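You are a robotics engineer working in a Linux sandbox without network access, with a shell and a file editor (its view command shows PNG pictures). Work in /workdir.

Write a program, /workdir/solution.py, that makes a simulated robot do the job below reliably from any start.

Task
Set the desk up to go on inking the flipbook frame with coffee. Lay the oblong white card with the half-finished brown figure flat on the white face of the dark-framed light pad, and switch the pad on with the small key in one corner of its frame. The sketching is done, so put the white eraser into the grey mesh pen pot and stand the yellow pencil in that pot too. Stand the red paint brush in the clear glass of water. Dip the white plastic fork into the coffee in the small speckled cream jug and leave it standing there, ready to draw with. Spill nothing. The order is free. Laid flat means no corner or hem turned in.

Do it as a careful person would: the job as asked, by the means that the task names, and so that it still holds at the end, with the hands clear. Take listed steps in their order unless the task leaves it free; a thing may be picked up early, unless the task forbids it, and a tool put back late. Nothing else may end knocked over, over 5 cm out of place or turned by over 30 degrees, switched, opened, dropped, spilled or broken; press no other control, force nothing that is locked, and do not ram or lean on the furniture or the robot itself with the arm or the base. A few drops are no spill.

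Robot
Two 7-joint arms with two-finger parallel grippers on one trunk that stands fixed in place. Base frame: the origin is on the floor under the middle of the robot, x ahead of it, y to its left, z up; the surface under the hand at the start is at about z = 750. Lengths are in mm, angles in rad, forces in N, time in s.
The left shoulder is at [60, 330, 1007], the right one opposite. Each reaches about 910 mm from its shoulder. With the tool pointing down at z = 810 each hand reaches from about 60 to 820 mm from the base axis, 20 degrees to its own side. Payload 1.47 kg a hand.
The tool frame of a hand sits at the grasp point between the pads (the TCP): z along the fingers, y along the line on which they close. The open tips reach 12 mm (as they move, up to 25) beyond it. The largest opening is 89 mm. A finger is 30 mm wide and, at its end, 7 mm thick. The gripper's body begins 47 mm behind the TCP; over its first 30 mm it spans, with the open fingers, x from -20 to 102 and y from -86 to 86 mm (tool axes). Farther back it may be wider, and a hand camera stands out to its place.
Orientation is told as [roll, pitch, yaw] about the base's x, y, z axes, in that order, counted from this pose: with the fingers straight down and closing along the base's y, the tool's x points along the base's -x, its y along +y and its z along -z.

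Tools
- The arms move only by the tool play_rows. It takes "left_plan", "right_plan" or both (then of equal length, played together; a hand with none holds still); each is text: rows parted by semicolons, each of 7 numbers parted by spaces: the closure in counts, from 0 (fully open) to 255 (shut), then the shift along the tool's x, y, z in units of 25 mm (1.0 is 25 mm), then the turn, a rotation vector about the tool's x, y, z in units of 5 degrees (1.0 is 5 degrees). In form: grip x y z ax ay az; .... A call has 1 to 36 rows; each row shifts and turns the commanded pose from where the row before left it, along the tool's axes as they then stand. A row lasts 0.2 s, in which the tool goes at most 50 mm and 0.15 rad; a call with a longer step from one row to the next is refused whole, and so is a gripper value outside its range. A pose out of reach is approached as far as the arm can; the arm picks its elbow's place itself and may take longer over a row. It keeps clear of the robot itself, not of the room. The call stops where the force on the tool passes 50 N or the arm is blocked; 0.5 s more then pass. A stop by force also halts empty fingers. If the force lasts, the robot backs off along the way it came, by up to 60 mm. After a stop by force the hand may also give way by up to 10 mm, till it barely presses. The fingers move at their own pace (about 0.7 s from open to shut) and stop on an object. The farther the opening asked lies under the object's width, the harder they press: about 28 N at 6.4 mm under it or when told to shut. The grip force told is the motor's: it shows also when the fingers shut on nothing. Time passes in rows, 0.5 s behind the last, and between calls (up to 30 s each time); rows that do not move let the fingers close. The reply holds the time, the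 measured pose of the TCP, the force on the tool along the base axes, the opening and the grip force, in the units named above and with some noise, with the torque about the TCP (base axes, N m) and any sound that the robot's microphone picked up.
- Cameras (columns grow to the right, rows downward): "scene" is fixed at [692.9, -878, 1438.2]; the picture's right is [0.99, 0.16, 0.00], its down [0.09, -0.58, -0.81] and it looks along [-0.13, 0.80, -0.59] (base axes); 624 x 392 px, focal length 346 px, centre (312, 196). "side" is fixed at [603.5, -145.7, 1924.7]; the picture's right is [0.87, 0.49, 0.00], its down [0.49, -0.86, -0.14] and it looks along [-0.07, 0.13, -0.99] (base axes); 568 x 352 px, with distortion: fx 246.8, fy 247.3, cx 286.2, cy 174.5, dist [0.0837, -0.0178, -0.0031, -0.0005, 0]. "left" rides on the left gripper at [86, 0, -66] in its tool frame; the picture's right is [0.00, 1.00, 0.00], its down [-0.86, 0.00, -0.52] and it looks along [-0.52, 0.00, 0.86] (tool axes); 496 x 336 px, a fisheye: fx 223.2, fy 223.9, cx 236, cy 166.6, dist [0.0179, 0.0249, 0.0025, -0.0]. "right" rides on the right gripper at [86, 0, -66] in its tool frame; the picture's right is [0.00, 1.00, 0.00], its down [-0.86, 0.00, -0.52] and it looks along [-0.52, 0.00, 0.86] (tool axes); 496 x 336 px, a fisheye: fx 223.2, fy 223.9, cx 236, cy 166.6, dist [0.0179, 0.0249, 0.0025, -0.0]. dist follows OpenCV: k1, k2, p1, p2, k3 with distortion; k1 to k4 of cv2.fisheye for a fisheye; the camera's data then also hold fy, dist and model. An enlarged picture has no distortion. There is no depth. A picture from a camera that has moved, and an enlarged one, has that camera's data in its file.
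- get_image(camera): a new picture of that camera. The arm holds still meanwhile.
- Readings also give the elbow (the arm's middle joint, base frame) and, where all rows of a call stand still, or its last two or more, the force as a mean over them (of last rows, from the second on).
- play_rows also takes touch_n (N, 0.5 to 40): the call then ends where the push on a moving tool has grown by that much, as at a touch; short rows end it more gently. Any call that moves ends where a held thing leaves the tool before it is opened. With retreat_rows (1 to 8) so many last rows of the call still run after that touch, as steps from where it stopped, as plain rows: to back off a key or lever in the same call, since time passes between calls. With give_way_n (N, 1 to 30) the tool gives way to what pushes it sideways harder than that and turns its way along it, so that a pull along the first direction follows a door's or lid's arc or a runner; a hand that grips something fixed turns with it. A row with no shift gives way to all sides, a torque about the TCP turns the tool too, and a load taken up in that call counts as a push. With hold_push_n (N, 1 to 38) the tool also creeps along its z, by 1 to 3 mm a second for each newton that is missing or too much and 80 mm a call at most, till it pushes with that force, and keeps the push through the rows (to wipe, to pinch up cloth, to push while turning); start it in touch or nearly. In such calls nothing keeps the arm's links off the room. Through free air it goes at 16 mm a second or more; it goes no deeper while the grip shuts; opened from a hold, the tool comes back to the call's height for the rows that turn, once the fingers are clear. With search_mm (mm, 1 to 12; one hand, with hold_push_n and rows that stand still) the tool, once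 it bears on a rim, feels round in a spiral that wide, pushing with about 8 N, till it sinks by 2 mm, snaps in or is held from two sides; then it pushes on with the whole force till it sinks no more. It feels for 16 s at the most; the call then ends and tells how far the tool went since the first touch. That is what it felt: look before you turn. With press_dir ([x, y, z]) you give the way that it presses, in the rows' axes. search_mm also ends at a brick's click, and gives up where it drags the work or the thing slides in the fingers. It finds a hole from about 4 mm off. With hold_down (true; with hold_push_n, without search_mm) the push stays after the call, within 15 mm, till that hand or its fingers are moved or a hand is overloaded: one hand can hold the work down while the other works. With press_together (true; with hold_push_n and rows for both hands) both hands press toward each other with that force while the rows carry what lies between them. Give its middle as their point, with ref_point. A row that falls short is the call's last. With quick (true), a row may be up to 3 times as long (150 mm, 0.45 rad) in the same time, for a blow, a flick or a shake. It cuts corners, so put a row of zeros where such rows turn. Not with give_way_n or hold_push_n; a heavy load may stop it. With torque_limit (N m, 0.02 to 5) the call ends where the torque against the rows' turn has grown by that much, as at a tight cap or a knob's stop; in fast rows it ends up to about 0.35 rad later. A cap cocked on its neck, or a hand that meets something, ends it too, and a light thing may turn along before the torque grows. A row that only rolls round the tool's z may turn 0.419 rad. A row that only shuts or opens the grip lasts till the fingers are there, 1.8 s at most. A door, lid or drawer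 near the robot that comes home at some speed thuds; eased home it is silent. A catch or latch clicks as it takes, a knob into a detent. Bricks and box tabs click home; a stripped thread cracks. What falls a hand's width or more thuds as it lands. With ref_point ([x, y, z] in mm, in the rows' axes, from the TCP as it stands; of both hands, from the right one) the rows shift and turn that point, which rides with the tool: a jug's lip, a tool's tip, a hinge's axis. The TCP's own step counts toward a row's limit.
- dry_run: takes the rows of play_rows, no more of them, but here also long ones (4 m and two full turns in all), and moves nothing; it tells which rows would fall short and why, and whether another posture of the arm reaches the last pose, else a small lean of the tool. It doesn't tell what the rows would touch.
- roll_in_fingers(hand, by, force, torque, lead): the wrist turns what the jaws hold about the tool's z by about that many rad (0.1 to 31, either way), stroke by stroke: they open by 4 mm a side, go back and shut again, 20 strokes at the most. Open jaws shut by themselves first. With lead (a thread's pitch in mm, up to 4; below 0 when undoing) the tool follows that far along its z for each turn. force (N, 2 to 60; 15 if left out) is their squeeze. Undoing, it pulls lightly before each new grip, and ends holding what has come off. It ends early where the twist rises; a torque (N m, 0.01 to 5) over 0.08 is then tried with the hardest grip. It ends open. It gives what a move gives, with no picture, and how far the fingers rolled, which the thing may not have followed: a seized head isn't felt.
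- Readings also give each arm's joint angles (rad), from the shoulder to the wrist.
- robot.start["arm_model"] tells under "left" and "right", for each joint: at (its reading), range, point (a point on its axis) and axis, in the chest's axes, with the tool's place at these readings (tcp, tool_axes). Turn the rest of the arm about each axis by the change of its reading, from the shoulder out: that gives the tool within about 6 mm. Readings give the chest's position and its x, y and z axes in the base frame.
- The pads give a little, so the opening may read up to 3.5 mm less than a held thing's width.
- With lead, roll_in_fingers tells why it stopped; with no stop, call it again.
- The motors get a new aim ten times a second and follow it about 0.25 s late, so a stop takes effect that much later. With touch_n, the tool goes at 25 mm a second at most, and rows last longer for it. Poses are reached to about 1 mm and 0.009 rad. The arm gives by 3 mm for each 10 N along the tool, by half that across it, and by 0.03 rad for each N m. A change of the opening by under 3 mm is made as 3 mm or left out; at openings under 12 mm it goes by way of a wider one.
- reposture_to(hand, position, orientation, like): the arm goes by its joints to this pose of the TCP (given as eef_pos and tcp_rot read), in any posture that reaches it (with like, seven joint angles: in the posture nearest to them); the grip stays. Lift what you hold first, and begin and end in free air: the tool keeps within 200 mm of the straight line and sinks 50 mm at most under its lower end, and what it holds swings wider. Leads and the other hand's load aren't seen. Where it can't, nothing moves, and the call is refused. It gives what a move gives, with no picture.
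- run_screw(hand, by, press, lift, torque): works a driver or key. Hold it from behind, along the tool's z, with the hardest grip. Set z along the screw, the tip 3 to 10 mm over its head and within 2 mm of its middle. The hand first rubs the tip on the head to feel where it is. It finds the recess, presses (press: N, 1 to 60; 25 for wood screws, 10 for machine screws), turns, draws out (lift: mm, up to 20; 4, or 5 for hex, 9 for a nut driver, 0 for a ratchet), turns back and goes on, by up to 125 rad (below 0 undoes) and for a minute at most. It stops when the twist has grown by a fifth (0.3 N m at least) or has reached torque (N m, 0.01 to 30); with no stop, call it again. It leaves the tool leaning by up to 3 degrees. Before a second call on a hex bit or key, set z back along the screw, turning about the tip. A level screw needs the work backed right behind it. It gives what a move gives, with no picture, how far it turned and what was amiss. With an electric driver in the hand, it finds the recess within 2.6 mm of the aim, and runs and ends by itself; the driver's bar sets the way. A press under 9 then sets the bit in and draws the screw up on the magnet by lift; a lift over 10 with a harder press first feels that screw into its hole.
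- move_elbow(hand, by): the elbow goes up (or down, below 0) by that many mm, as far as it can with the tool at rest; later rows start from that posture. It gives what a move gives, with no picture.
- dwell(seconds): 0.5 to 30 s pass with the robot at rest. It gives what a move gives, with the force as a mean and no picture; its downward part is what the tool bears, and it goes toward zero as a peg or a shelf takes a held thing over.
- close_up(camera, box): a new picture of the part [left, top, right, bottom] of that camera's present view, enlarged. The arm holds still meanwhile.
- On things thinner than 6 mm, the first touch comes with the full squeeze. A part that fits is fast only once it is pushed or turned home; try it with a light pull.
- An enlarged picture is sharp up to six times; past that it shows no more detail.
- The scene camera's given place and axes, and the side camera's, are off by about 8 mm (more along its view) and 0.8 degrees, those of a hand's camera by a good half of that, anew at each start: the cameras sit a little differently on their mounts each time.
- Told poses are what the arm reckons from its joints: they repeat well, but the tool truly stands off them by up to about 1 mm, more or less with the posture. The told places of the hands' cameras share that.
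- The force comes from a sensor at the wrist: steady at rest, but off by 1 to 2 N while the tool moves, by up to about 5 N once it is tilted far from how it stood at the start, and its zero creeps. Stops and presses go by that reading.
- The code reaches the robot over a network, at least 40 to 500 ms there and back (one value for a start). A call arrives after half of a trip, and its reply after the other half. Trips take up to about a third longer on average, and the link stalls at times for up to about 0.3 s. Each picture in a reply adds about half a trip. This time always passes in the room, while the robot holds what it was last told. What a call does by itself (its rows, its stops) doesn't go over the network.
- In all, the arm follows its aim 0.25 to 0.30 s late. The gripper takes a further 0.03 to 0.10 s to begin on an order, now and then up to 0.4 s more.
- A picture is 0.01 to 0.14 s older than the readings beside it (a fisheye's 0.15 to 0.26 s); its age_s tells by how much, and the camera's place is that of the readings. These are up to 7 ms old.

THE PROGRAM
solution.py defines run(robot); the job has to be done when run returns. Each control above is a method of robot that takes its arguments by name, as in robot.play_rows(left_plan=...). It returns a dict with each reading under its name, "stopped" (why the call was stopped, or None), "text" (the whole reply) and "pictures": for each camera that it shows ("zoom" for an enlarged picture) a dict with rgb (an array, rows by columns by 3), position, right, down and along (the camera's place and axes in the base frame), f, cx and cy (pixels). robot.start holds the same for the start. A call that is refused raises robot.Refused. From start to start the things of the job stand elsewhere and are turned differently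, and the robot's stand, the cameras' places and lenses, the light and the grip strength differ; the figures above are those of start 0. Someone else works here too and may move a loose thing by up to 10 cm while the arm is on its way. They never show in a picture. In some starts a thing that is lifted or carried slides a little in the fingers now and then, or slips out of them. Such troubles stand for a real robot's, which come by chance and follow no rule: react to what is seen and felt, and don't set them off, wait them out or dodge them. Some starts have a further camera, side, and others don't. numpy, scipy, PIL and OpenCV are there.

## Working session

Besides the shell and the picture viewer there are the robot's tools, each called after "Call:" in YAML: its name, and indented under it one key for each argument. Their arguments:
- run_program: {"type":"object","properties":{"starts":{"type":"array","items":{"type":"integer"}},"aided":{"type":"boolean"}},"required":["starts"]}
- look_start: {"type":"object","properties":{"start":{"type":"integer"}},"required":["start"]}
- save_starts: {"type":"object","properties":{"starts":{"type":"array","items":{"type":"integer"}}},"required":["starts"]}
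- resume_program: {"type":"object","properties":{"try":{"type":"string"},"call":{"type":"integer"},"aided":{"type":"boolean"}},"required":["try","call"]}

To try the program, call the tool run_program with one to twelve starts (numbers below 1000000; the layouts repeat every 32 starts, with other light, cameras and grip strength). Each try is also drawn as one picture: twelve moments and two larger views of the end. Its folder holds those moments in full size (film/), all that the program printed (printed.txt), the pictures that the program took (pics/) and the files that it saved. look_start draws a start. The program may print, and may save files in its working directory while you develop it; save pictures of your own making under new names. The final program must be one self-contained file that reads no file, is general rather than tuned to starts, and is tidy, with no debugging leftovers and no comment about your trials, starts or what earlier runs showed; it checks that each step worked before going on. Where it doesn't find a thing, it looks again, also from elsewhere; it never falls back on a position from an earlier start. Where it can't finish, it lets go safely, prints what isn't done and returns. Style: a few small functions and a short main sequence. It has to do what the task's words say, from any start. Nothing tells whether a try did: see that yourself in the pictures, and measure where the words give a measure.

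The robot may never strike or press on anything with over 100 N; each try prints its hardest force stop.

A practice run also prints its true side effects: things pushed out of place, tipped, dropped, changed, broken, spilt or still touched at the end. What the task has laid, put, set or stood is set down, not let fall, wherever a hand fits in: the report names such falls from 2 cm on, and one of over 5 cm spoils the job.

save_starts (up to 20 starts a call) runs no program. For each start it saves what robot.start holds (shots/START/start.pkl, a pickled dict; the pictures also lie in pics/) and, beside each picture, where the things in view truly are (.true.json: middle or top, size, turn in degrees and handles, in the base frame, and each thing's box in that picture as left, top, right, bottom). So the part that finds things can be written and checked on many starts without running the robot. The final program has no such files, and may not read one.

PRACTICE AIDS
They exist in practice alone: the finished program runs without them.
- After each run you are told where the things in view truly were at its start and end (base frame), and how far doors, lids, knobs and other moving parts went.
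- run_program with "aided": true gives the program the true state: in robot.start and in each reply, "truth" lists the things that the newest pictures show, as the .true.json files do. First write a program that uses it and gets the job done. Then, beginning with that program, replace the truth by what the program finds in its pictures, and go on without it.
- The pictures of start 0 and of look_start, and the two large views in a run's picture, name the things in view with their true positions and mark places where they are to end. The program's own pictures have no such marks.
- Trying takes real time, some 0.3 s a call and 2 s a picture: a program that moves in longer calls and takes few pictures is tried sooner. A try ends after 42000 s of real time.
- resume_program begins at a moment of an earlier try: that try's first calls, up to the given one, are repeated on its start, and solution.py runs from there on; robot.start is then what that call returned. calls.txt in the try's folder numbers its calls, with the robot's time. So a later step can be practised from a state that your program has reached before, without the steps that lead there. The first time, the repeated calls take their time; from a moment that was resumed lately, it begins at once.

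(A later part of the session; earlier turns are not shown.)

```bash
cd /workdir && cat src/40_arm.py src/50_desk.py
```

```text
# ---------------------------------------------------------------- moving an arm

@dataclass(eq=False)
class Option:
    """One way for the tool to do something, as poses with straight moves between them."""
    penalty: float
    way: list
    detail: object = None
    sequel: list = ()  # further poses, for which the arm takes a new posture


class Arm:
    """One arm with its gripper and camera. `desk` knows what stands in its way."""

    def __init__(self, desk, side):
        self.desk, self.side = desk, side
        self.opening = FULL_OPENING
        self.camera_error, self.camera_gain = np.eye(4), np.ones(3)
        self.aim = self.pose
        self.missed = np.zeros((0, 7))  # postures that the arm did not get to

    def read(self, name):
        return np.array(self.desk.readings[f"{self.side}_{name}"], float)

    @property
    def pose(self):
        axes = Rotation.from_euler("xyz", self.read("tcp_rot")).as_matrix() @ turn(1, np.pi)
        return pose_of(axes, self.read("eef_pos"))

    @property
    def joints(self):
        return self.read("joint angles")

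    @property
    def parked(self):
        return np.append(PARKED[:6], self.joints[6])

    @property
    def holds_something(self):
        return self.opening == 0 and self.read("grip_width") > 0.5

    @property
    def other(self):
        return next(arm for arm in self.desk.arms if arm is not self)

    def posture_for(self, way, opening):
        """(cost, joints): the best posture at the start of a way from which the tool can follow it, or None."""
        posts = self.desk.posts()

        def postures(pose, width=opening):
            return free_postures(self.side, tuple(pose.flat), width, self.desk.edge, posts)

        if not all(len(postures(pose)[0]) for pose in way):
            return None
        first, cost = postures(way[0], FULL_OPENING)
        joints, cost = first, cost + 2 * (cdist(first, self.missed) < 0.6).sum(1)
        for pose in filled_in(way, 70, 0.3)[1:]:
            ahead, cost_ahead = postures(pose)
            jump = cdist(joints, ahead)
            smooth = jump.min(1, initial=np.inf) < 0.65
            if not smooth.any():
                return None
            nearest = jump.argmin(1)[smooth]
            first, joints, cost = first[smooth], ahead[nearest], np.maximum(cost[smooth], cost_ahead[nearest])
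            cost = cost + 0.5 * jump.min(1)[smooth] ** 2
        best = np.argmin(cost + 0.05 * np.abs(first - self.joints).sum(1))
        return cost[best], first[best]

    def rising(self, joints):
        """The change of a posture that lifts the whole hand by 1 mm."""
        wrist, tcp = forward(self.side, joints + 1e-3 * np.eye(8, 7))[2:4]
        places = np.hstack([wrist, tcp])
        return np.linalg.pinv((places[:7] - places[7]).T / 1e-3, rcond=0.03) @ np.tile(UP, 2)

    def postures_around(self, near, far, spread, rng):
        """Random postures close to `near`: lifted a little, and on the way to `far`."""
        ahead, lift, loose = rng.random((3, 150, 1))
        postures = near + 0.5 * ahead ** 2 * (far - near) + 200 * lift * self.rising(near)
        return np.clip(postures + loose * rng.normal(0, spread, postures.shape), JOINT_LOW + 0.1, JOINT_HIGH - 0.1)

    def route(self, start, goal):
        """Postures to pass on the way to `goal`. Away from both ends the arm has to gain room, by `growth` a rad."""
        rng = np.random.default_rng(0)
        tip = (0, 0, 70, 90) if self.holds_something else (0, 0, 15, 20)
        around = np.vstack([hand_balls(self.opening), tip]), self.desk.edge, self.desk.posts(), self.other.joints
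        ends = clearance(self.side, np.array([start, goal]), *around)

        def free(first, second, growth):
            postures = first + np.linspace(0, 1, 28)[:, None, None] * (second - first)
            room = clearance(self.side, postures.reshape(-1, 7), *around).reshape(postures.shape[:2])
            wanted = [end - 3 + growth * np.abs(postures - q)[..., :6].max(2) for end, q in zip(ends, (start, goal))]
            return ((room > np.minimum(np.minimum(*wanted), 32)) & (postures[..., 3] > ELBOW_STRAIGHT + 0.1)).all(0)

        if free(start, goal, 50).all():
            return [goal]
        for growth, spread in product((50, 15), (0.15, 0.4, 0.8, 1.5)):
            out, back = self.postures_around(start, goal, spread, rng), self.postures_around(goal, start, spread, rng)
            out, back = out[free(start, out, growth)], back[free(back, goal, growth)]
            if len(out) and len(back):
                out, back = rng.choice(out, round(600 * spread)), rng.choice(back, round(600 * spread))
                routes = [[a, b, goal] for a, b, good in zip(out, back, free(out, back, growth)) if good]
                if routes:
                    return min(routes, key=lambda route: np.linalg.norm(np.diff([start, *route], axis=0), axis=1).sum())
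        raise Failed(f"the {self.side} arm has no free way")

    def reposture(self, goal, splits=2):
        """Move by the joints; a stretch that the robot refuses is halved."""
        *_, tcp, axes = forward(self.side, goal)
        angles = Rotation.from_matrix(axes @ turn(1, np.pi)).as_euler("xyz")
        try:
            reply = self.desk.call("reposture_to", hand=self.side, position=tcp.tolist(),
                                   orientation=angles.tolist(), like=goal.tolist())
        except Failed:
            if not splits:
                raise
            self.reposture((self.joints + goal) / 2, splits - 1)
            self.reposture(goal, splits - 1)
            return
        self.aim = self.pose
        if reply["stopped"]:
            raise Failed(reply["stopped"])

    def swing(self, goal):
        """Go to a posture through free air, if need be by way of the parking posture."""
        try:
            route = self.route(self.joints, goal)
        except Failed:
            route = self.route(self.joints, self.parked) + self.route(self.parked, goal)
        try:
            for stop in route:
                self.reposture(stop)
        except Failed:
            self.missed = np.vstack([self.missed, goal])
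            raise

    def take_posture_for(self, way, opening):
        """Swing to the start of a way with a load. If that fails in every posture, swing back."""
        before = self.joints
        for _ in range(4):
            with suppress(Failed):
                return self.swing(self.posture_for(way, opening)[1])
        self.swing(before)
        raise Failed(f"the {self.side} arm does not get there with its load")

    def travel(self, goal):
        """Go to a posture, with the other arm out of the way, and open the hand there."""
        self.other.park()
        self.swing(goal)
        if self.opening < FULL_OPENING:
            self.move(opening=FULL_OPENING)

    def park(self):
        if np.abs(self.parked - self.joints).max() > 0.3:
            self.swing(self.parked)

    def rows(self, way, step, angle_step=0.12):
        grip = round(255 * (1 - self.opening / FULL_OPENING))
        way, rows = filled_in([self.aim, *way], step, angle_step), []
        for before, after in zip(way, way[1:]):
            change = np.linalg.inv(before) @ after
            spin = Rotation.from_matrix(change[:3, :3]).as_rotvec() / (5 * DEG)
            rows.append(" ".join([str(grip)] + [f"{v:.4f}" for v in (*change[:3, 3] / 25, *spin)]))
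        return rows

    def can_follow(self, way, opening):
        """Ask the robot. It goes by the fingers as they stand, so they are narrowed if its own body is too near."""
        plan = {f"{self.side}_plan": ";".join(self.rows(way, 100, 0.5)[:36])}
        verdict = self.desk.call("dry_run", **plan)["text"]
        if "robot's body" in verdict:
            self.move(opening=opening)
            verdict = self.desk.call("dry_run", **plan)["text"]
        return "every row is in reach" in verdict

    def move(self, *way, step=25.0, opening=None, **feeling):
        """Move straight through the poses, `step` mm a row. Tells whether a touch ended the move."""
        self.opening = self.opening if opening is None else opening
        way = way or [self.aim]
        rows = self.rows(way, step)
        for first in range(0, len(rows), 36):
            plan = {f"{self.side}_plan": ";".join(rows[first:first + 36])}
            stopped = self.desk.call("play_rows", **plan, **feeling)["stopped"]
            if stopped:
                self.aim = self.pose
                if "as much as was asked" not in stopped:
                    raise Failed(stopped)
                return True
        self.aim = self.pose if "hold_push_n" in feeling else way[-1]
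        if not feeling and np.linalg.norm(self.pose[:3, 3] - self.aim[:3, 3]) > 10:
            self.aim = self.pose
            raise Failed(f"the {self.side} hand fell short of its aim")
        return False

    def settle(self, depth):
        """Edge down by at most `depth` until the tool bears lightly on something."""
        self.desk.call("dwell", seconds=0.5)
        free = self.read("wrist_force")[2]
        for pose in steps_between(self.aim, shifted(self.aim, -depth * UP), 0.8):
            self.move(pose)
            if self.read("wrist_force")[2] > free + 1.2:
                return

    def let_go(self):
        """Set down what the hand still holds, and lift it clear of the desk."""
        if self.holds_something:
            self.move(shifted(self.aim, (DESK_Z + 15 - self.aim[2, 3]) * UP), step=4, touch_n=3)
            self.move(opening=self.read("grip_width") + 8)
        if self.aim[2, 3] < DESK_Z + 140:
            self.move(shifted(self.aim, (DESK_Z + 150 - self.aim[2, 3]) * UP), step=5, touch_n=8)


# ---------------------------------------------------------------- the desk as the robot knows it

SURVEY = [(400, 60, -60), (600, 40, -30), (600, 380, 10), (400, 430, 80)]  # x, y and heading of the left camera
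NOTICEABLE = 16.0  # a thing seen this far from its last place has been moved


class Desk:
    """The robot, and where it last saw each thing."""

    def __init__(self, robot):
        self.robot, self.readings = robot, dict(robot.start)
        self.arms = [Arm(self, "left"), Arm(self, "right")]
        self.places, self.edge = {}, STAND_FRONT
        self.lifted, self.stowed, self.tops, self.doubted = set(), set(), {}, {}
        self.covered, self.key_clicked = np.zeros(0), False

    def call(self, name, **arguments):
        try:
            reply = getattr(self.robot, name)(**arguments)
        except self.robot.Refused as refusal:
            raise Failed(str(refusal)) from refusal
        self.readings.update(reply)
        return reply

    def posts(self):
        """Upright cylinders (x, y, radius, foot, top) that the arms keep out of."""
        posts = set()
        for thing, vessel in HOME.items():
            if vessel in self.places:
                (x, y, _), handle = apply(self.places[vessel], [(0, 0, 0), (vessel.length / 2 - 16, 0, 0)])
                top = DESK_Z + vessel.height
                posts |= {(x, y, vessel.width / 2 + 4, 0, top), (*handle[:2], 18, 0, top)}
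                if thing in self.stowed:
                    lean = self.tops.get(thing)
                    x, y, spread = (x, y, 0.45) if lean is None else (x + lean[0], y + lean[1], 0.2)
                    posts.add((x, y, spread * thing.length, top + 10, DESK_Z + 0.92 * thing.length))
        if PAD in self.places:
            x, y = self.places[PAD][:2, 3]
            posts |= {(x + 225, y + 280, 110, 0, 1500), (x + 230, y - 980, 135, 0, 1160)}  # copy stand and fan
        return tuple(posts)

    def plan(self, options, opening):
        """(arm, first posture, option) for the cheapest option that an arm can follow, or None."""
        least, best = np.inf, None
        for option, arm in product(sorted(options, key=lambda option: option.penalty), self.arms):
            if least < option.penalty + 0.5:
                break
            found = [arm.posture_for(way, opening) for way in (option.way, option.sequel) if way]
            cost = option.penalty + max(part[0] if part else np.inf for part in found)
            if cost < least:
                least, best = cost, (arm, found[0][1], option)
        return best

    def approach(self, options, opening):
        """Bring an arm to the start of the best option that the robot confirms; gives arm and option."""
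        for _ in range(6):
            found = self.plan(options, opening)
            if not found:
                break
            arm, joints, option = found
            with suppress(Failed):
                arm.travel(joints)
                if len(option.way) == 1 or arm.can_follow(option.way, opening):
                    return arm, option
            options.remove(option)
            for other in options:  # those that share poses with it are likely to fail as well
                other.penalty += 0.2 * sum(map(np.allclose, other.way, option.way))
        raise Failed("no arm can get there")

    def look(self, arm, box=None):
        """A picture from a hand's camera once it is at rest, enlarged if a box is given."""
        self.call("dwell", seconds=0.5)
        if box:
            return View(self.call("close_up", camera=arm.side, box=box)["pictures"]["zoom"], arm)
        return View(self.call("get_image", camera=arm.side)["pictures"][arm.side], arm)

    def look_at(self, target, distance=260):
        """A close view down at a point, past the fingers."""
        sight = np.linalg.inv(pose_of(turn(1, -17 * DEG), CAMERA_IN_TOOL[:3, 3]))
        options = []
        for slant, roll in product(np.arange(4) * 15 * DEG, np.arange(8) * 45 * DEG):
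            axes = leaning(bearing(outward(target)), slant) @ turn(2, roll)
            options.append(Option(3 * slant, [pose_of(axes, target, (0, 0, distance)) @ sight]))
        return self.look(self.approach(options, FULL_OPENING)[0], [124, 0, 348, 224])

    def survey(self):
        """Views of the whole desk from above."""
        views = []
        for (arm, sign), (x, y, yaw) in product(zip(self.arms, (1, -1)), SURVEY):
            camera = pose_of(leaning(sign * yaw * DEG, 5 * DEG) @ turn(2, np.pi / 2), on_desk((x, sign * y), 400))
            posture = arm.posture_for([camera @ np.linalg.inv(CAMERA_IN_TOOL)], FULL_OPENING)
            if posture:
                arm.travel(posture[1])
                views.append(self.look(arm))
        return Sight(views, Grid(*WORKSPACE, 2.0))

    def support(self, points, margin=0.0):
        """How high above the desk a thing lies at each of some points."""
        on_pad = PAD in self.places and PAD.distance_to(apply(np.linalg.inv(self.places[PAD]), points)) < margin
        return PAD.height * on_pad

    def room_for(self, thing, grid):
        """Mask of where a thing's middle can be: on the desk, and not inside a vessel."""
        room = (grid.x > self.edge - 5) & (grid.x < self.edge + 720)
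        for vessel in ({*VESSELS} & {*self.places}) - {thing}:
            room &= grid.distance(self.places[vessel]) > (50 if thing in VESSELS else 20)
        return room

    def guess(self, thing, sight, ruled_out=()):
        """Note the place in a survey that looks most like a thing."""
        room = self.room_for(thing, sight.grid)
        for place in ruled_out:
            room &= sight.grid.distance(place) > 50
        likeness, place = sight.find(thing, room)
        if likeness > 0.1 * LEAST_LIKENESS[thing]:
            self.places[thing] = spun(place, np.pi * (thing.either_end and place[1, 0] > 0))

    def spot(self, thing, view, trust=0.0):
        """A thing's pose, if a view shows it near its last place. With `trust`, less will do at that very place."""
        last, reach = self.places[thing], 130
        grid = Grid.around(last[:, 3], reach + 0.6 * thing.length, 1.0)
        room = self.room_for(thing, grid) & (grid.distance(last) < reach)
        likeness, place = Sight([view], grid).find(thing, room, 0 if thing is PAD else self.support(last[:3, 3]))
        if place is None or thing in HOME and gap_to_posts(apply(place, thing.outline), self.posts()).min() < -20:
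            return None
        place = spun(place, np.pi * (thing.either_end and place[:, 0] @ last[:, 0] < 0))
        unmoved = thing.shift_between(place, last) < NOTICEABLE
        return place if likeness > (1 - trust * unmoved) * LEAST_LIKENESS[thing] else None

    def locate(self, thing):
        """A close view of a thing. If it is not where it was, the whole desk is searched for it."""
        ruled_out = []
        for attempt in range(5):
            if thing in self.places:
                last = self.places[thing]
                distance = 330 if thing is PAD else 200 + max(thing.height, 50)
                view = self.look_at(on_desk(last[:, 3], thing.height), distance + 20 * attempt)
                seen = self.spot(thing, view)
                if seen is not None:
                    self.places[thing] = seen
                    if np.linalg.norm((seen - last)[:, 3]) < 30:
                        return view
                    continue
                ruled_out.append(last)
            if len(ruled_out) > 2:
                self.places[thing] = ruled_out[1]  # the arms still keep off its likeliest place
                break
            self.guess(thing, self.survey(), ruled_out[1:])
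        raise NotFound(f"the {thing.name} was not found")

    def confirm(self, thing, arm):
        """A last look at a thing that the hand is about to touch. Gives its pose as this look shows it.

        A doubt is raised once for each place: if a look from above then finds the thing unmoved, that counts.
        """
        last, view = self.places[thing], self.look(arm)
        seen = self.spot(thing, view, trust=0.7)
        if seen is not None and thing.shift_between(seen, last) < NOTICEABLE:
            return seen
        in_sight = all(view.overlooks(apply(last, 0.8 * thing.outline + rise * UP)) for rise in (0, thing.height))
        if in_sight and thing.shift_between(self.doubted.get(thing, np.eye(4)), last) > NOTICEABLE:
            self.doubted[thing] = last
            raise Failed(f"the {thing.name} is no longer where it was")
        return last

    def take_stock(self):
        """Calibrate the hands' cameras, and learn where the desk begins and where each thing is."""
        first = [self.look(arm) for arm in self.arms]
        sight = self.survey()
        for arm in self.arms:
            views = [view for view in first + sight.views if view.arm is arm]
            arm.camera_error, arm.camera_gain = mount_error(views), white_balance(views)
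        self.edge = sight.front_edge()
        for thing in THINGS:
            self.guess(thing, sight)
        for vessel in VESSELS:
            self.locate(vessel)

    def gaps(self, thing, places, others):
        """For each of some places of a thing, its gap to the nearest of the other things."""
        points = np.array([apply(place, thing.outline) for place in places])
        return np.min([np.full(len(places), np.inf)]
                      + [other.distance_to(apply(np.linalg.inv(self.places[other]), points)).min(1)
                         for other in ({*others} & {*self.places}) - {thing, *self.stowed}], axis=0)
```

```bash
cd /workdir && cat src/60_tools.py
```

```text
# ---------------------------------------------------------------- putting the tools away

HOVER = 55.0
LOW, HIGH = 25.0, 125.0  # lifts that clear what lies on the desk, and what stands on it
FINGER_ROOM = 22.0
NUDGE_LEANS = (0, 45), (0, -45), (0, 30), (0, 12), *product([90], (12, -12, 25, -25, 40, -40))  # heading, tilt
OFF_CENTRE = 0.55  # where a stick's tip is set down, as a share of its vessel's radius


def grasp_on(along, tilt, yaw=0.0):
    """The tool's pose in a thing's frame: leaning along it, with the fingers' lowest edge on the desk."""
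    return pose_of(leaning(yaw, tilt), np.array([along, 0, 0]), (-FINGER_HALF_WIDTH, 0, FINGER_REACH))


def on_fingertips(point, yaw, tilt, flip, reach):
    """The tool's pose with the lowest edge of its leaning fingers at a point."""
    lowest = (-flip * np.sign(tilt) * FINGER_HALF_WIDTH, 0, reach)
    return pose_of(leaning(yaw, tilt) @ np.diag([flip, flip, 1]), np.asarray(point), lowest)


def finger_rise(desk, tool, opening):
    """How far above the desk the fingers may come to rest, because the pad lies under one of them."""
    outer = opening / 2 + 7
    corners = apply(tool, list(product((-FINGER_HALF_WIDTH, FINGER_HALF_WIDTH), (-outer, outer), (18, FINGER_REACH))))
    return (DESK_Z + desk.support(corners, margin=4) - corners[:, 2]).max()


def pad_hinders(desk, thing, tool):
    """Whether the pad keeps the fingers from getting down to a thing beside it."""
    under_thing = desk.support(apply(tool, (-FINGER_HALF_WIDTH, 0, FINGER_REACH)))
    return finger_rise(desk, tool, thing.grip_width + FINGER_ROOM) > under_thing + 3


def on_tip(thing, tip, yaw, lean):
    """A thing's pose when it stands on its tip and leans away from a heading."""
    return pose_of(turn(2, yaw) @ turn(1, np.pi / 2 - lean), tip, (thing.length / 2, 0, thing.height / 2))


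def way_in(thing, grasp, centre, yaw, aside=0.0):
    """Tool poses over a thing's vessel, down in it, with the thing leant on the rim, and drawn back."""
    vessel = HOME[thing]
    if thing is ERASER:
        return [pose_of(leaning(yaw, 0), on_desk(centre, vessel.height + rise)) for rise in (90, 30)]
    depth, off_centre = vessel.height - vessel.floor, OFF_CENTRE * vessel.mouth
    foot = on_desk(centre, vessel.floor) + off_centre * heading(yaw + aside)
    slant = np.arctan2(off_centre * np.cos(aside), depth)
    to_rim = off_centre * np.cos(aside) + np.sqrt((vessel.mouth - 5) ** 2 - (off_centre * np.sin(aside)) ** 2)
    leant = on_tip(thing, foot, yaw, np.arctan2(to_rim, depth)) @ grasp
    return [on_tip(thing, on_desk(centre, vessel.height + 25) - 25 * np.tan(slant) * heading(yaw), yaw, slant) @ grasp,
            on_tip(thing, foot, yaw, slant) @ grasp, leant, shifted(leant, -55 * leant[:3, 2])]


def swings_clear(desk, thing, way):
    """Whether a held thing, led through some poses of its own, keeps off the vessels and what stands in them."""
    points = np.array([apply(pose, thing.outline[::3]) for pose in filled_in(way, 30, 0.2)])
    room = gap_to_posts(points, desk.posts()).min(1)
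    return room.min() > min(room[0] - 2, 15)


def fall_risk(desk, thing, way):
    """How badly a held thing could fall on its way: from how high, and whether it might skid off the desk."""
    poses = np.array(filled_in(way, 25))
    height, depth = poses[:, 2, 3] - DESK_Z, poses[:, 0, 3] - desk.edge
    skid = height * (1.5 if thing is ERASER else 0.6 + 0.4 * np.cos(bearing(poses[:, :, 0].T)))
    return ((height / 900) ** 2 + np.clip(skid + 30 - depth, 0, 200) / 600).sum()


def carrying_ways(thing, tool, over):
    """Poses between a grasp and the place over a vessel: lifted, carried level, and raised upright."""
    across = (over - tool)[:3, 3] * [1, 1, 0]
    stages = (LOW, 0, 0.2), (LOW, 0, 0.6), (LOW, 0.3, 0.7), (LOW, 0.6, 0.8), (HIGH, 0, 0.4)
    for (lift, level, upright), detour in product(stages, (0, 100 * heading(0))):
        lifted = shifted(tool, lift * UP)
        yield lifted, shifted(lifted, level * across + detour), shifted(over, (upright - 1) * across + 0.7 * detour)
    if thing is ERASER:  # it is short enough to be turned upright low down, and to rise only beside the pot
        for side in map(heading, np.arange(8) * 45 * DEG):
            yield shifted(tool, LOW * UP), shifted(over, 95 * side - 100 * UP), shifted(over, 68 * side)


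def stow_options(desk, thing, place):
    """Ways to grasp a thing by its rear end and stand it in its vessel, best leaning where it is in nothing's way.

    A stick leans away from the hand, or toward it if that spares the arm a stretch.
    """
    options, vessel = [], desk.places[HOME[thing]]
    tilts, yaws = np.array([60, 50] if thing is ERASER else [55, 42, 28, 14]) * DEG, np.arange(12) * 30 * DEG
    room = desk.gaps(HOME[thing], [shifted(vessel, -60 * heading(yaw)) for yaw in yaws], (*VESSELS, CARD))
    rolls, axis = (0,) if thing is ERASER else (0, np.pi), thing.height / 2 * UP
    for flip, tilt, (yaw, gap), roll in product(range(1 + thing.either_end), tilts, zip(yaws, room), rolls):
        lying, grasp = spun(place, flip * np.pi), grasp_on(thing.grip_at, tilt)
        tool, grasp = lying @ grasp, pose_of(turn(0, roll), axis, axis) @ grasp
        if pad_hinders(desk, thing, tool):
            continue
        inward, twist = way_in(thing, grasp, vessel[:, 3], yaw), abs(wrap(yaw + roll - bearing(lying[:, 0])))
        penalty = 0.5 * (twist + roll) + 3 * (tilts[0] - tilt) + max(70 - gap, 0) / 25
        for carry in carrying_ways(thing, tool, inward[0]):
            own_way = [*carry, inward[0]] @ np.linalg.inv(grasp)
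            if swings_clear(desk, thing, own_way):
                way = [shifted(tool, HOVER * UP), tool, *carry, *inward]
                options.append(Option(penalty + fall_risk(desk, thing, own_way), way, (grasp, yaw)))
    return options


def shift_options(desk, thing, target, grasps):
    """Ways to carry a thing to another place, low over the desk if nothing is in the way."""
    lying = desk.places[thing]
    for lift in (LOW, HIGH):
        way = [shifted(place, rise * UP) for place, rise in
               ((lying, HOVER), (lying, 0), (lying, lift), (target, lift), (target, 0), (target, HOVER))]
        if swings_clear(desk, thing, way[1:5]):
            return [Option(penalty + lift / 100, list(way @ grasp), target) for penalty, grasp in grasps
                    if not pad_hinders(desk, thing, lying @ grasp)]
    return []


def rake_options(desk, thing):
    """Ways to reach over a stick with open fingers and draw it, or one end of it, along the desk."""
    place, options = desk.places[thing], []
    for side, end, pull in product((1, -1), (0, 1, -1), (110, 80, 55)):
        away, pivot = side * place[:3, 1], np.array([-0.3 * end * thing.length, 0, 0])
        swung = place @ pose_of(turn(2, -side * end * np.arctan(pull / 130)), pivot, pivot)
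        target = swung if end else shifted(place, (18 - pull) * away)
        if (away @ outward(place[:3, 3]) < 0 or target[0, 3] < desk.edge + 100
                or desk.gaps(thing, [target], [PAD])[0] < 0 or not swings_clear(desk, thing, [place, target])):
            continue
        for tilt, flip in product(np.arange(10, 60, 12) * DEG, (1, -1)):
            behind = on_fingertips(apply(place, (75 * end, side * (thing.width / 2 + 18), 0)),
                                   bearing(away), tilt, flip, SPREAD_REACH)
            drawn = shifted(behind, -pull * away)
            way = [shifted(behind, HOVER * UP), behind, drawn, shifted(drawn, HOVER * UP + 15 * away)]
            options.append(Option(3 * tilt + abs(end) - pull / 50, way, target))
    return options


def nudge_options(desk, thing):
    """Ways to push a thing clear of the pad and the vessels with the shut fingers."""
    place, options = desk.places[thing], []
    for (axis, extent), side in product(enumerate((thing.length, thing.width)), (1, -1)):
        back = side * place[:3, axis]
        track = [shifted(place, -step * back) for step in (0, 15, 38)]
        gaps = desk.gaps(thing, track, (PAD, *VESSELS))
        if gaps.min() < min(gaps[0] - 2, 10) or track[-1][0, 3] < desk.edge + 40:
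            continue
        for (aside, tilt), flip, offset in product(np.array(NUDGE_LEANS) * DEG, (1, -1), (0, 8, -8)):
            start = place[:3, 3] + (extent / 2 + 16) * back + offset * place[:3, 1 - axis]
            behind = on_fingertips(start, bearing(back) + aside, tilt, flip, FINGER_REACH)
            pushed = shifted(behind, -50 * back)
            way = [shifted(behind, HIGH * UP), behind, pushed, shifted(pushed, HIGH * UP + 15 * back)]
            options.append(Option(aside - 2 * abs(tilt) + abs(offset) / 8 - gaps[-1] / 8, way, track[-1]))
    return options


def check_held(arm, thing):
    least = 1.5 if thing is FORK else 0.4 * thing.grip_width  # a fork on its side is held by its flat faces
    if not least < arm.read("grip_width") < thing.width + 4:
        raise Failed(f"the {thing.name} is not in the fingers")


def touch_down(desk, arm, tool, opening):
    """Lower the fingers until they rest lightly on what lies under them."""
    rise = finger_rise(desk, tool, opening)
    tool = shifted(tool, rise * UP)
    arm.move(shifted(tool, 25 * UP), opening=opening, step=8)
    if not arm.move(shifted(tool, 4 * UP), step=4, touch_n=4):
        arm.settle(9 + rise)
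    elif arm.pose[2, 3] > tool[2, 3] + 6:
        raise Failed("the fingers met something on their way down")


def pick_up(desk, arm, thing, tool):
    """Look once more from just above, feel for the desk and shut the fingers on the thing."""
    correction = desk.confirm(thing, arm) @ np.linalg.inv(desk.places[thing])
    touch_down(desk, arm, correction @ tool, thing.grip_width + FINGER_ROOM)
    arm.move(opening=0)
    check_held(arm, thing)
    desk.lifted.add(thing)


def put_down(arm, thing, tool):
    arm.move(shifted(tool, UP), step=3, touch_n=3)
    arm.move(opening=thing.grip_width + FINGER_ROOM)
    arm.move(shifted(arm.aim, HOVER * UP), step=15)


def ways_into_reach(desk, thing):
    """Ways to lay a thing on a free part of the desk, turned so that it can go to its vessel from there."""
    place, opening, grasps = desk.places[thing], thing.grip_width + FINGER_ROOM, []
    best_share = -0.25 if thing is FORK else 0.0  # a fork is held more steadily by its broad handle than by its neck
    for share, tilt, yaw in product(np.linspace(-0.36, 0.3, 6), np.array([5, 20, 35, 50]) * DEG, (0, np.pi)):
        grasp = tilt + 4 * abs(share - best_share), grasp_on(share * thing.length, tilt, yaw)
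        if desk.plan(shift_options(desk, thing, place, [grasp]), opening):
            grasps.append(grasp)
    shoulder = SHOULDER["left" if desk.places[HOME[thing]][1, 3] > 0 else "right"]
    spots = [on_desk(spot) for spot in product(desk.edge + np.arange(130, 400, 65), np.arange(-520, 400, 65))]
    targets = [flat_pose(spot, bearing(spot - shoulder) + twist) for spot in spots for twist in (0, -0.8, 0.8)]
    free = [target for target, gap in zip(targets, desk.gaps(thing, targets, THINGS)) if gap > 35]
    for target in sorted(free, key=lambda target: thing.shift_between(target, place))[:60]:
        options = shift_options(desk, thing, target, grasps)
        if desk.plan(options, opening) and desk.plan(stow_options(desk, thing, target), opening):
            return options
    return []


def push_along(desk, thing, options, opening):
    """Lead the fingertips just over the desk. If they begin on the pad, a light push takes them down its edge."""
    arm, option = desk.approach(options, opening)
    _, start, end, clear = option.way
    desk.confirm(thing, arm)
    touch_down(desk, arm, start, opening)
    end = shifted(arm.aim, (end - start)[:3, 3])
    if end[2, 3] > start[2, 3] + 4:
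        arm.move(end, step=1.5, hold_push_n=2, press_dir=(-end[2, :3]).tolist())
    else:
        arm.move(shifted(arm.aim, 1.5 * UP), shifted(end, 1.5 * UP), step=4)
    arm.move(clear, step=10)
    desk.places[thing] = option.detail


def bring_within_reach(desk, thing):
    """Move a thing to a handier place: in the fingers if they can grasp it, else by pushing it."""
    options = ways_into_reach(desk, thing)
    if options:
        arm, option = desk.approach(options, thing.grip_width + FINGER_ROOM)
        _, start, *carry, end, _ = option.way
        pick_up(desk, arm, thing, start)
        arm.move(*carry, step=15)
        put_down(arm, thing, end)
        desk.places[thing] = option.detail
    elif thing is ERASER or desk.gaps(thing, [desk.places[thing]], [PAD])[0] < 25:
        push_along(desk, thing, nudge_options(desk, thing), 0)
    else:
        push_along(desk, thing, rake_options(desk, thing), SPREAD_OPENING)


def lift_off_card(desk, vessel):
    """Take a vessel that stands on the card by its wall and set it down just beside the card."""
    place, options = desk.places[vessel], []
    shifts = [step * heading(yaw) for step, yaw in product(range(10, 41, 5), np.arange(24) * 15 * DEG)]
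    shift = shifts[np.minimum(desk.gaps(vessel, [shifted(place, shift) for shift in shifts], THINGS), 8).argmax()]
    for angle, flip in product(np.array([60, 90, 120, -60, -90, -120]) * DEG, (1, -1)):
        rim = (vessel.mouth + 2) * heading(angle) + vessel.height * UP
        over = place @ pose_of(edgewise(angle, 0, flip), rim + 35 * UP)
        options.append(Option(0, [shifted(over, 40 * UP), over, shifted(over, shift)]))
    arm, option = desk.approach(options, FINGER_ROOM)
    grip = shifted(option.way[1], -30 * UP)
    desk.confirm(vessel, arm)
    arm.move(option.way[1], opening=FINGER_ROOM, step=8)
    if arm.move(grip, step=4, touch_n=3):
        raise Failed(f"the fingers met the rim of the {vessel.name}")
    arm.move(opening=0)
    arm.move(shifted(grip, 8 * UP), shifted(grip, shift + 8 * UP), step=3)
    put_down(arm, vessel, shifted(grip, shift - 2 * UP))
    desk.places[vessel] = shifted(place, shift)


def set_eraser_in(desk, arm, over):
    """Reach into the pot as far as the hand fits, so that the eraser all but stands on its floor."""
    desk.confirm(POT, arm)
    if not arm.move(shifted(over, -105 * UP), step=4, touch_n=3):
        arm.move(shifted(over, -116 * UP), step=1.5, touch_n=2)
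    if over[2, 3] - arm.pose[2, 3] < 95:
        raise Failed("the eraser did not go down into the pot")
    arm.move(opening=arm.read("grip_width") + 4.5)
    arm.move(over, step=10)


def stand_in(desk, arm, thing, grasp, yaw):
    """Feel a stick's tip down to the vessel's floor, lean the stick on the rim and let go."""
    def on_eraser(aside):
        foot = OFF_CENTRE * POT.mouth * np.exp(1j * (yaw + aside))
        return vessel is POT and (np.abs(desk.covered - foot) < 8).sum() > 3

    vessel = HOME[thing]
    desk.confirm(vessel, arm)
    for aside in sorted(np.array([0, 50, -50, 90, -90, 180]) * DEG, key=on_eraser)[:4]:
        over, down, leant, back = way_in(thing, grasp, desk.places[vessel][:, 3], yaw, aside)
        arm.move(over, step=15)
        if not arm.move(shifted(down, 12 * UP), step=4, touch_n=2.5):
            arm.move(shifted(down, -6 * UP), step=1.5, touch_n=2)
        rise = arm.pose[2, 3] - down[2, 3]
        if rise < 24:
            desk.confirm(vessel, arm)
            arm.move(shifted(leant, (rise + 1) * UP), step=4, touch_n=2.5)
            arm.move(opening=thing.grip_width + FINGER_ROOM)
            desk.stowed.add(thing)
            arm.move(shifted(arm.aim, (back - leant)[:3, 3]), step=10)
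            return
    raise Failed(f"the {thing.name} did not go down into the {vessel.name}")


def carry_home(desk, thing):
    """Take a tool into its vessel. If it can't go in, it is laid back where it was."""
    arm, option = desk.approach(stow_options(desk, thing, desk.places[thing]), thing.grip_width + FINGER_ROOM)
    (grasp, yaw), (_, tool, *carry, over) = option.detail, option.way[:6]
    pick_up(desk, arm, thing, tool)
    try:
        arm.move(*carry, over)
        check_held(arm, thing)
        if thing is ERASER:
            set_eraser_in(desk, arm, over)
        else:
            stand_in(desk, arm, thing, grasp, yaw)
    except Failed:
        if arm.holds_something:
            arm.move(over, *carry[::-1], step=15)
            put_down(arm, thing, tool)
        else:
            desk.places[thing] = flat_pose((arm.pose @ np.linalg.inv(grasp))[:, 3], yaw)
        raise


def is_home(desk, thing):
    """Look into a tool's vessel from above."""
    view = desk.locate(HOME[thing])
    centre = desk.places[HOME[thing]][:3, 3]
    if thing is ERASER:
        desk.covered = under_eraser(view, centre)
        return len(desk.covered) > 0
    desk.tops[thing] = standing_stick(view, thing, centre)
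    return desk.tops[thing] is not None


def stow(desk, thing):
    """Put a tool into its vessel, unless it is seen there."""
    vessel = HOME[thing]
    for _ in range(5):
        if is_home(desk, thing) and thing in desk.lifted:
            desk.stowed.add(thing)
            return
        if desk.gaps(vessel, [desk.places[vessel]], [CARD])[0] < -1:
            lift_off_card(desk, vessel)
            continue
        desk.locate(thing)
        desk.stowed.discard(thing)
        if desk.plan(stow_options(desk, thing, desk.places[thing]), thing.grip_width + FINGER_ROOM):
            carry_home(desk, thing)
        else:
            bring_within_reach(desk, thing)
    raise Failed(f"the {thing.name} does not come to stand in the {vessel.name}")
```

```bash
cd /workdir && cat src/70_card.py src/90_main.py; cat dev/pics.py dev/stage.py dev/log.py dev/off.py dev/ed.py
```

```text
# ---------------------------------------------------------------- the card and the light pad

OVERHANG = 30.0
PINCH_TILT = 51 * DEG
PINCH_OPENING = 48.0
CARD_FROM_TCP = 11.0  # along the fingers, where the pinched card begins


def slide_options(route, height):
    """Ways to press two fingertips on the card and lead it through some places."""
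    options, away = [], 1 if route[-1][0, 1] > 0 else -1
    for tilt, flip, offset in product(np.array([6, 18, 32, -15, -30]) * DEG, (1, -1), (0, -35, 35)):
        pressed = offset, (8 if tilt > 0 else 30) * away, height
        fingers = on_fingertips(pressed, away * np.pi / 2, tilt, flip, SPREAD_REACH)
        way = [place @ fingers for place in route]
        way = [shifted(way[0], HOVER * UP), *way, shifted(way[-1], HOVER * UP)]
        options.append(Option(2 * abs(tilt) + abs(offset) / 35, way))
    return options


def slide_card(desk, options):
    arm, option = desk.approach(options, SPREAD_OPENING)
    _, first, *rest, clear = option.way
    desk.confirm(CARD, arm)
    arm.move(shifted(first, 8 * UP), opening=SPREAD_OPENING, step=12)
    arm.move(shifted(first, -5 * UP), step=1.5, touch_n=2)
    arm.move(*rest, step=10, hold_push_n=4.5, press_dir=(-first[2, :3]).tolist())
    arm.move(clear, step=12)
    desk.places[CARD] = rest[-1] @ np.linalg.inv(first) @ desk.places[CARD]


def carry_options(desk, card):
    """Ways to pinch the card where it overhangs the desk, take it to the pad, lay it down and draw back."""
    options, pad, inward = [], desk.places[PAD], card[:3, 1] * np.sign(card[0, 1])
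    near_edge = card[:3, 3] - inward * CARD.width / 2
    if near_edge[0] < STAND_FRONT + 25 and abs(near_edge[1]) < STAND_SIDE + 70:
        return []  # the robot's own stand leaves no room for the lower finger
    for flip, twist, offset in product((1, -1), np.array([0, 20, -20, 40, -40, 65, -65]) * DEG, (0, 45, -45)):
        pinch = pose_of(edgewise(bearing(inward), PINCH_TILT, flip), near_edge,
                        (0, flip * PINCH_OPENING / 2, CARD_FROM_TCP))
        centre, yaw = apply(pad, (offset, 0, PAD.height)), bearing(pad[:, 1]) + twist
        axes, far_edge = edgewise(yaw, PINCH_TILT, flip), centre + (CARD.width / 2 - 6) * heading(yaw)
        landed = pose_of(axes, far_edge + 3 * UP, (0, 0, CARD_FROM_TCP + CARD.width))
        laid = pose_of(axes, far_edge - 82 * heading(yaw) + 11 * UP, (0, 0, FINGER_REACH))
        track = filled_in([card, flat_pose(centre, bearing(card[:, 0]) + yaw - bearing(inward))], 30)
        for rise in (20, 170) if desk.gaps(CARD, track, VESSELS).min() > 15 else (170,):
            laying = [shifted(landed, rise * UP), landed, laid, shifted(laid, -32 * heading(yaw) + 3 * UP)]
            taking = [shifted(pinch, ahead * inward + up * UP)
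                      for ahead, up in ((48, 150), (-18, 70), (-18, 0), (0, 0), (30, (laying[0] - pinch)[2, 3]))]
            options.append(Option(1.5 * abs(twist) + abs(offset) / 70 + rise / 200, taking + laying, flip))
        options.append(Option(options[-1].penalty + 0.7, taking, flip, sequel=laying))
    return options


def can_carry(desk, card):
    return bool(desk.plan(carry_options(desk, card), FINGER_ROOM))


def cheap_trails(spots, toll, ends, will_do):
    """Trails over neighbouring spots, from the first to an end that will do. Each shuns those before it."""
    apart = cdist(spots, spots)
    for _ in range(10):
        cost, before = dijkstra(apart * (apart < 35) * toll, indices=0, return_predecessors=True)
        ends = list(dropwhile(lambda end: not will_do(spots[end]), sorted(ends, key=cost.item)))
        if not ends or np.isinf(cost[ends[0]]):
            return
        trail = ends[:1]
        while trail[0]:
            trail.insert(0, before[trail[0]])
        yield spots[trail]
        toll = toll * (1 + (apart[trail[len(trail) // 3:]].min(0) < 60))


def routes_to_edge(desk):
    """Rows of places that lead the card past everything else to where it overhangs the desk and can be pinched."""
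    def place(spot):
        return flat_pose(spot, np.copysign(np.pi / 2, card[1, 0]))

    card, pad, front = desk.places[CARD], desk.places[PAD][:2, 3], desk.edge + CARD.width / 2 - OVERHANG
    spots = np.array([card[:2, 3], *product(front + np.arange(0, 400, 15), pad[1] + np.arange(-915, 390, 15))])
    for_hand = gap_to_posts(np.array([on_desk(spot, 140) for spot in spots]), ROBOT_POSTS + desk.posts()) - 50
    room = np.minimum(desk.gaps(CARD, [place(spot) for spot in spots], THINGS), for_hand)
    free = (room > 3) | (room > room[0] - 3) & (np.linalg.norm(spots - spots[0], axis=1) < 70)
    spots, room = spots[free], room[free]
    toll = 1 + (np.maximum(45 - room, 0) / 15) ** 3 + (spots[:, 0] < front + OVERHANG)
    ends = np.flatnonzero(spots[:, 0] == front)[::2]
    for trail in cheap_trails(spots, toll, ends, lambda spot: can_carry(desk, place(spot))):
        yield [card, *map(place, ndimage.gaussian_filter1d(trail, 0.8, axis=0)[2:-1:2]), place(trail[-1])]


def first_leg(desk, route, legs=3):
    """Ways to slide the card as far along a route as one go gets, if the other goes can do the rest."""
    for halt in range(len(route) - 1, 0, -1):
        options = slide_options(route[:halt + 1], 0)
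        if desk.plan(options, SPREAD_OPENING):
            return (halt == len(route) - 1 or legs > 1 and first_leg(desk, route[halt:], legs - 1)) and options
    return None


def slide_toward_edge(desk):
    for route in routes_to_edge(desk):
        options = first_leg(desk, route)
        if options:
            return slide_card(desk, options)
    raise Failed("there is no free way to slide the card to the desk's edge")


def carry_card(desk):
    arm, option = desk.approach(carry_options(desk, desk.places[CARD]), FINGER_ROOM)
    _, hover, before, pinch, lifted, over, landed, laid, back = *option.way, *option.sequel
    arm.move(hover)
    desk.confirm(CARD, arm)
    arm.move(shifted(before, 12 * UP), opening=PINCH_OPENING, step=12)
    arm.move(before, pinch, step=4, touch_n=3)
    arm.move(shifted(pinch, 8 * UP), opening=0, step=2)
    arm.move(lifted, step=15)
    if arm.read("grip_width") < 0.4:
        raise Failed("the card is not in the fingers")
    if option.sequel:
        arm.take_posture_for(option.sequel, FINGER_ROOM)
    arm.move(over, landed)
    arm.move(laid, step=6)
    lift = -7 * option.detail * laid[:3, 1]
    arm.move(shifted(laid, lift), opening=14, step=3)
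    arm.move(shifted(back, lift - 5 * UP), step=5)
    arm.move(shifted(back, HOVER * UP), step=15)
    desk.places[CARD] = desk.places[PAD]


def card_on_pad(desk):
    """How far the card keeps inside the pad's white face, below 0 where it sticks out."""
    corners = apply(np.linalg.inv(desk.places[PAD]) @ desk.places[CARD], CARD.outline)
    return -FACE.distance_to(corners).max()


def lay_card(desk):
    """Slide the card over the desk's edge, lift it onto the pad there and square it up on the face."""
    desk.locate(PAD)
    for _ in range(8):
        desk.locate(CARD)
        card, inside = desk.places[CARD], card_on_pad(desk)
        overhangs = abs(card[0, 3] - CARD.width / 2 + OVERHANG - desk.edge) < 7 and abs(card[0, 0]) < 0.15
        if inside > 9:
            return
        if inside > -80:
            square = spun(desk.places[PAD], np.pi * (card[:3, 0] @ desk.places[PAD][:3, 0] < 0))
            slide_card(desk, slide_options([card, square], PAD.height))
        elif overhangs and can_carry(desk, card):
            carry_card(desk)
        else:
            slide_toward_edge(desk)
    raise Failed("the card does not come to lie on the pad")


def press_key(desk, force):
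    key, options = apply(desk.places[PAD], KEY_ON_PAD), []
    for yaw, tilt, flip in product(np.arange(-90, 91, 30) * DEG, np.array([15, 30, 45]) * DEG, (1, -1)):
        on_key = pose_of(edgewise(yaw, tilt, flip), key, (0, 4 * flip, FINGER_REACH))
        options.append(Option(2 * tilt, [shifted(on_key, 70 * UP), on_key]))
    arm, option = desk.approach(options, 0)
    above, on_key = option.way
    arm.move(opening=0)
    arm.move(shifted(on_key, 6 * UP), step=15)
    arm.move(shifted(on_key, -(5 + force) * UP), step=1.5, touch_n=force)
    desk.key_clicked = "click" in desk.readings["text"]
    arm.move(above, step=15)


def switch_on(desk):
    """Press the key, each time a little harder, until the face glows."""
    forces = [8, 16, 26, 38]
    while not shows_pad_lit(desk.locate(PAD), desk.places[PAD], desk.key_clicked):
        if not forces:
            raise Failed("the pad does not light up")
        press_key(desk, forces.pop(0))


# ---------------------------------------------------------------- the job

def attempt(desk, step, *things):
    """Try a step a few times. Gives None once it has worked, else the reason why not."""
    reason = None
    for _ in range(5):
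        try:
            return step(desk, *things)
        except NotFound as failure:
            return str(failure)
        except Failed as failure:
            reason = str(failure)
        print(f"Setback: {reason}")
        for arm in desk.arms:
            with suppress(Failed):
                arm.let_go()
    return reason


def work_through(desk):
    """Do each part of the job that is not seen to be done. Gives the parts left undone, with the reasons."""
    def crowding(stick):
        neighbours = {*VESSELS} - {HOME[stick]}
        return desk.gaps(stick, [desk.places[stick]], neighbours)[0] if stick in desk.places else np.inf

    outcome = {"switching the pad on": attempt(desk, switch_on)}
    for thing in (ERASER, *sorted((PENCIL, FORK, BRUSH), key=crowding)):
        outcome[f"putting the {thing.name} into the {HOME[thing].name}"] = attempt(desk, stow, thing)
    outcome["laying the card on the pad"] = attempt(desk, lay_card)
    return {part: reason for part, reason in outcome.items() if reason}


def run(robot):
    desk = Desk(robot)
    attempt(desk, Desk.take_stock)
    work_through(desk)
    undone = work_through(desk)  # the second round checks that everything still holds
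    for arm in desk.arms:
        with suppress(Failed):
            arm.park()
    for part, reason in undone.items():
        print(f"Not done: {part} ({reason}).")
# usage: pics.py run first last [width] : sheet of the pictures that a run took
import sys,glob,cv2,numpy as np
r,a,b=sys.argv[1],int(sys.argv[2]),int(sys.argv[3]); w=int(sys.argv[4]) if len(sys.argv)>4 else 300
F=[f for f in sorted(glob.glob(f'/workdir/runs/{r}/pics/*.png')) if a<=int(f.split('/')[-1][:3])<=b]
ims=[]
for f in F:
    im=cv2.imread(f); s=w/max(im.shape[:2]); im=cv2.resize(im,None,fx=s,fy=s,interpolation=cv2.INTER_AREA); c=np.zeros((w,w,3),np.uint8); c[:im.shape[0],:im.shape[1]]=im
    cv2.putText(c,f.split('/')[-1][:-4],(3,14),0,.5,(0,255,0),1); ims.append(c)
n=1800//w
while len(ims)%n: ims.append(ims[0]*0)
cv2.imwrite('/workdir/view/a.png',np.vstack([np.hstack(ims[k:k+n]) for k in range(0,len(ims),n)]))

def put(desk, thing, target):
    desk.locate(thing); op = thing.grip_width + FINGER_ROOM
    grasps = [(t, grasp_on(0, t, y)) for t in np.array([5, 20, 35]) * DEG for y in (0, np.pi)]
    arm, option = desk.approach(shift_options(desk, thing, target, grasps), op)
    _, start, *carry, end, _ = option.way
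    pick_up(desk, arm, thing, start); arm.move(*carry, step=15); put_down(arm, thing, end); desk.places[thing] = target

def shove(desk, thing, yaw, dist, opening):
    desk.locate(thing); p = desk.places[thing]; options = []
    for tilt, flip in product(np.array([40, 50]) * DEG, (1, -1)):
        a = on_fingertips(p[:3, 3] - 28 * heading(yaw), yaw + np.pi, -tilt, flip, FINGER_REACH if opening < 40 else SPREAD_REACH)
        if tilt < 0.6: a = shifted(a, -22 * heading(yaw))
        b = shifted(a, (dist + 18 + 22 * (tilt < 0.6)) * heading(yaw)); options.append(Option(-tilt, [shifted(a, HIGH * UP), a, b, shifted(b, HIGH * UP - 10 * heading(yaw))]))
    arm, option = desk.approach(options, opening); _, a, b, c = option.way
    touch_down(desk, arm, a, opening); arm.move(shifted(arm.aim, 1.5 * UP)); arm.move(shifted(arm.aim, (b - a)[:3, 3]), step=2); arm.move(shifted(arm.aim, -8 * heading(yaw)), c, step=10)
    desk.places[thing] = shifted(p, dist * heading(yaw))

def run(robot):
    desk = Desk(robot)
    try:
        desk.take_stock(); experiment(desk)
    finally: pickle.dump(LOG, open('data.pkl', 'wb'))


# ======== development logging
import pickle, traceback, time, sys
np.set_printoptions(precision=1, suppress=True, linewidth=200)
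NAMES = {'eraser': 'eraser', 'pencil': 'pencil', 'brush': 'paint brush', 'fork': 'stained plastic fork', 'pen pot': 'pen pot',
         'glass': 'rinsing glass', 'jug': 'small coffee jug', 'card': 'half-inked card', 'light pad': 'light pad face', 'napkin': 'no napkin'}
TRUTH = {}; LOG = []; CLOCK = [0]; FRESH = set(); NCALL = [0]; QUIET = [False]
def note(*a):
    if not QUIET[0]: print(f'[{CLOCK[0]:.0f}s c{NCALL[0]} #{len(LOG) - 1}]', *[round(float(x), 2) if isinstance(x, (float, np.floating)) else x for x in a], flush=True, file=open('notes.txt', 'a'))
def true_pose(thing, T=None):
    t = (T or TRUTH)[NAMES[thing.name]]; c = np.array(t.get('centre', t.get('top'))); yaw = t.get('yaw', 0) * DEG
    if thing is CARD:
        k = np.array(t['own_corners']); c = k.mean(0); yaw = bearing(k[1] - k[0] + k[2] - k[3])
    if thing in (BRUSH, FORK): yaw += np.pi
    if thing is JUG: c = c - 15 * heading(yaw)
    return pose_of(turn(2, yaw), on_desk(c))
def stack(): return [(f.f_code.co_name, getattr(f.f_locals.get('thing'), 'name', None)) for f, _ in traceback.walk_stack(sys._getframe(2)) if f.f_code.co_name != 'wrapped'][:6]
def hook(owner, name, after, before=None):
    old = owner[name] if isinstance(owner, dict) else getattr(owner, name)
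    def wrapped(*a, **k):
        if before: before(*a, **k)
        try: r = old(*a, **k)
        except Failed as e:
            if not hasattr(e, 'told'): e.told = 1; note('FAILED', name, str(e)[:160])
            raise
        if after: after(r, *a, **k)
        return r
    if isinstance(owner, dict): owner[name] = wrapped
    else: setattr(owner, name, wrapped)
def _call(r, self, name, **k):
    CLOCK[0] = r.get('clock', CLOCK[0]); NCALL[0] += 1
    if r.get('pictures'):
        FRESH.clear()
        for t in r.get('truth', []): TRUTH[t['name']] = t; FRESH.add(t['name'])
    for l in r['text'].split('\n'):
        if 'heard' in l or 'short' in l: note('HEARD' if 'thud' in l else name, l[:120])
def _look(v, self, arm, box=None):
    LOG.append(dict(tag=stack(), side=arm.side, pic=v.picture, truth=dict(TRUTH), fresh=set(FRESH), pose=arm.pose, opening=v.opening, edge=self.edge,
                    joints=[a.joints for a in self.arms], stowed=[t.name for t in self.stowed], places={t.name: p for t, p in self.places.items()}, cal=arm.camera_error))
def _find(r, self, thing, *a):
    p = r[1]; t = true_pose(thing) if NAMES[thing.name] in TRUTH else None
    note('find', thing.name, stack()[:2][-1][0], r[0], p is not None and np.r_[p[:2, 3], bearing(p[:, 0]) / DEG], '' if t is None or p is None else (p - t)[:2, 3])
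def _move(r, arm, *w, **k):
    if 'touch_n' in k or k.get('opening') == 0: note('  move', stack()[0][0], 'touch' if r else '', (arm.pose - (w[-1] if w else arm.aim))[:3, 3], 'F', arm.read('wrist_force'), 'w', arm.read('grip_width'))
def _approach(r, desk, options, opening):
    if len(r[1].way) > 1: note('PLAN', stack()[0], r[0].side, 'tilt', np.arccos(-r[1].way[1][2, 2]) / DEG, 'pen', r[1].penalty, r[0].joints)
hook(Desk, 'call', _call); hook(Desk, 'look', _look); hook(Sight, 'find', _find); hook(Arm, 'move', _move); hook(Desk, 'approach', _approach)
hook(Arm, 'travel', None); hook(Desk, 'take_stock', lambda r, d: note('edge', d.edge, 'pad-395', d.places[PAD][0, 3] - 395, [(a.camera_error[:3, 3], 100 * a.camera_gain) for a in d.arms]))
hook(Arm, 'settle', lambda r, arm, d: note('  settle', apply(arm.pose, [(-15, 0, 25), (15, 0, 25)])[:, 2].min() - DESK_Z))
for n in ('shows_pad_lit', 'is_home', 'card_on_pad'): hook(globals(), n, lambda r, *a, n=n: note(n, getattr(a[-1], 'name', ''), r))
for n in ('stow', 'lay_card', 'switch_on'): hook(globals(), n, None)
_run = run
def run(robot):
    t0 = time.time()
    try: _run(robot)
    finally:
        note('cpu', time.process_time(), 'wall', time.time() - t0)
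        pickle.dump(LOG, open('data.pkl', 'wb')); pickle.dump(robot.start['pictures'], open('start.pkl', 'wb'))
import pickle,glob,time,sys,types
src=''.join(open(f).read() for f in sorted(glob.glob('/workdir/src/*.py')))+open('/workdir/dev/log.py').read()
exec(src)
class FA:
    def __init__(s): s.camera_error=np.eye(4); s.w=89; s.camera_gain=np.ones(3)
    def read(s,n): return s.w
STARTS=sorted(int(f.split('/')[-1][:-4]) for f in glob.glob('/workdir/data/[0-9]*.pkl'))
def load(s,cal=True,wb=True):
    old=isinstance(s,int)
    D=pickle.load(open(f'/workdir/data/{s}.pkl' if old else f'/workdir/runs/{s}/data.pkl','rb'));A={'left':FA(),'right':FA()}
    for d in D: A[d['side']].w=d.get('opening',89); d['view']=View(d['pic'],A[d['side']])
    if cal:
        C=pickle.load(open('/workdir/data/cal.pkl','rb')); n=s if old else int(s.split('start')[1])
        for h in A:
            own=[d['cal'] for d in D if d['side']==h and 'cal' in d and np.abs(d['cal']-np.eye(4)).max()>0]
            A[h].camera_error=own[-1] if own else C.get((n,h),np.eye(4))
    for h in A:
        vs=[d['view'] for d in D if d['side']==h and (d['tag']=='survey' or 'survey' in [t[0] for t in d['tag']])][:4]
        if vs and wb: A[h].camera_gain=white_balance(vs)
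    return D,A
def sheet(ims,n,name='a'):
    ims=list(ims)
    while len(ims)%n: ims.append(ims[0]*0)
    cv2.imwrite(f'/workdir/view/{name}.png',np.clip(np.vstack([np.hstack(ims[k:k+n]) for k in range(0,len(ims),n)]),0,255)[...,::-1].astype(np.uint8))
BY={t.name:t for t in THINGS}; BYT={NAMES[t.name]:t for t in THINGS}
QUIET[0]=True
def edit(p,*pairs):
    p='/workdir/'+p; s=open(p).read()
    for a,b in pairs:
        assert s.count(a)==1,(p,a,s.count(a)); s=s.replace(a,b)
    open(p,'w').write(s)
def between(p,a,b,new):
    p='/workdir/'+p; s=open(p).read(); i=s.index(a); j=s.index(b,i) if b else len(s); open(p,'w').write(s[:i]+new+s[j:])
```

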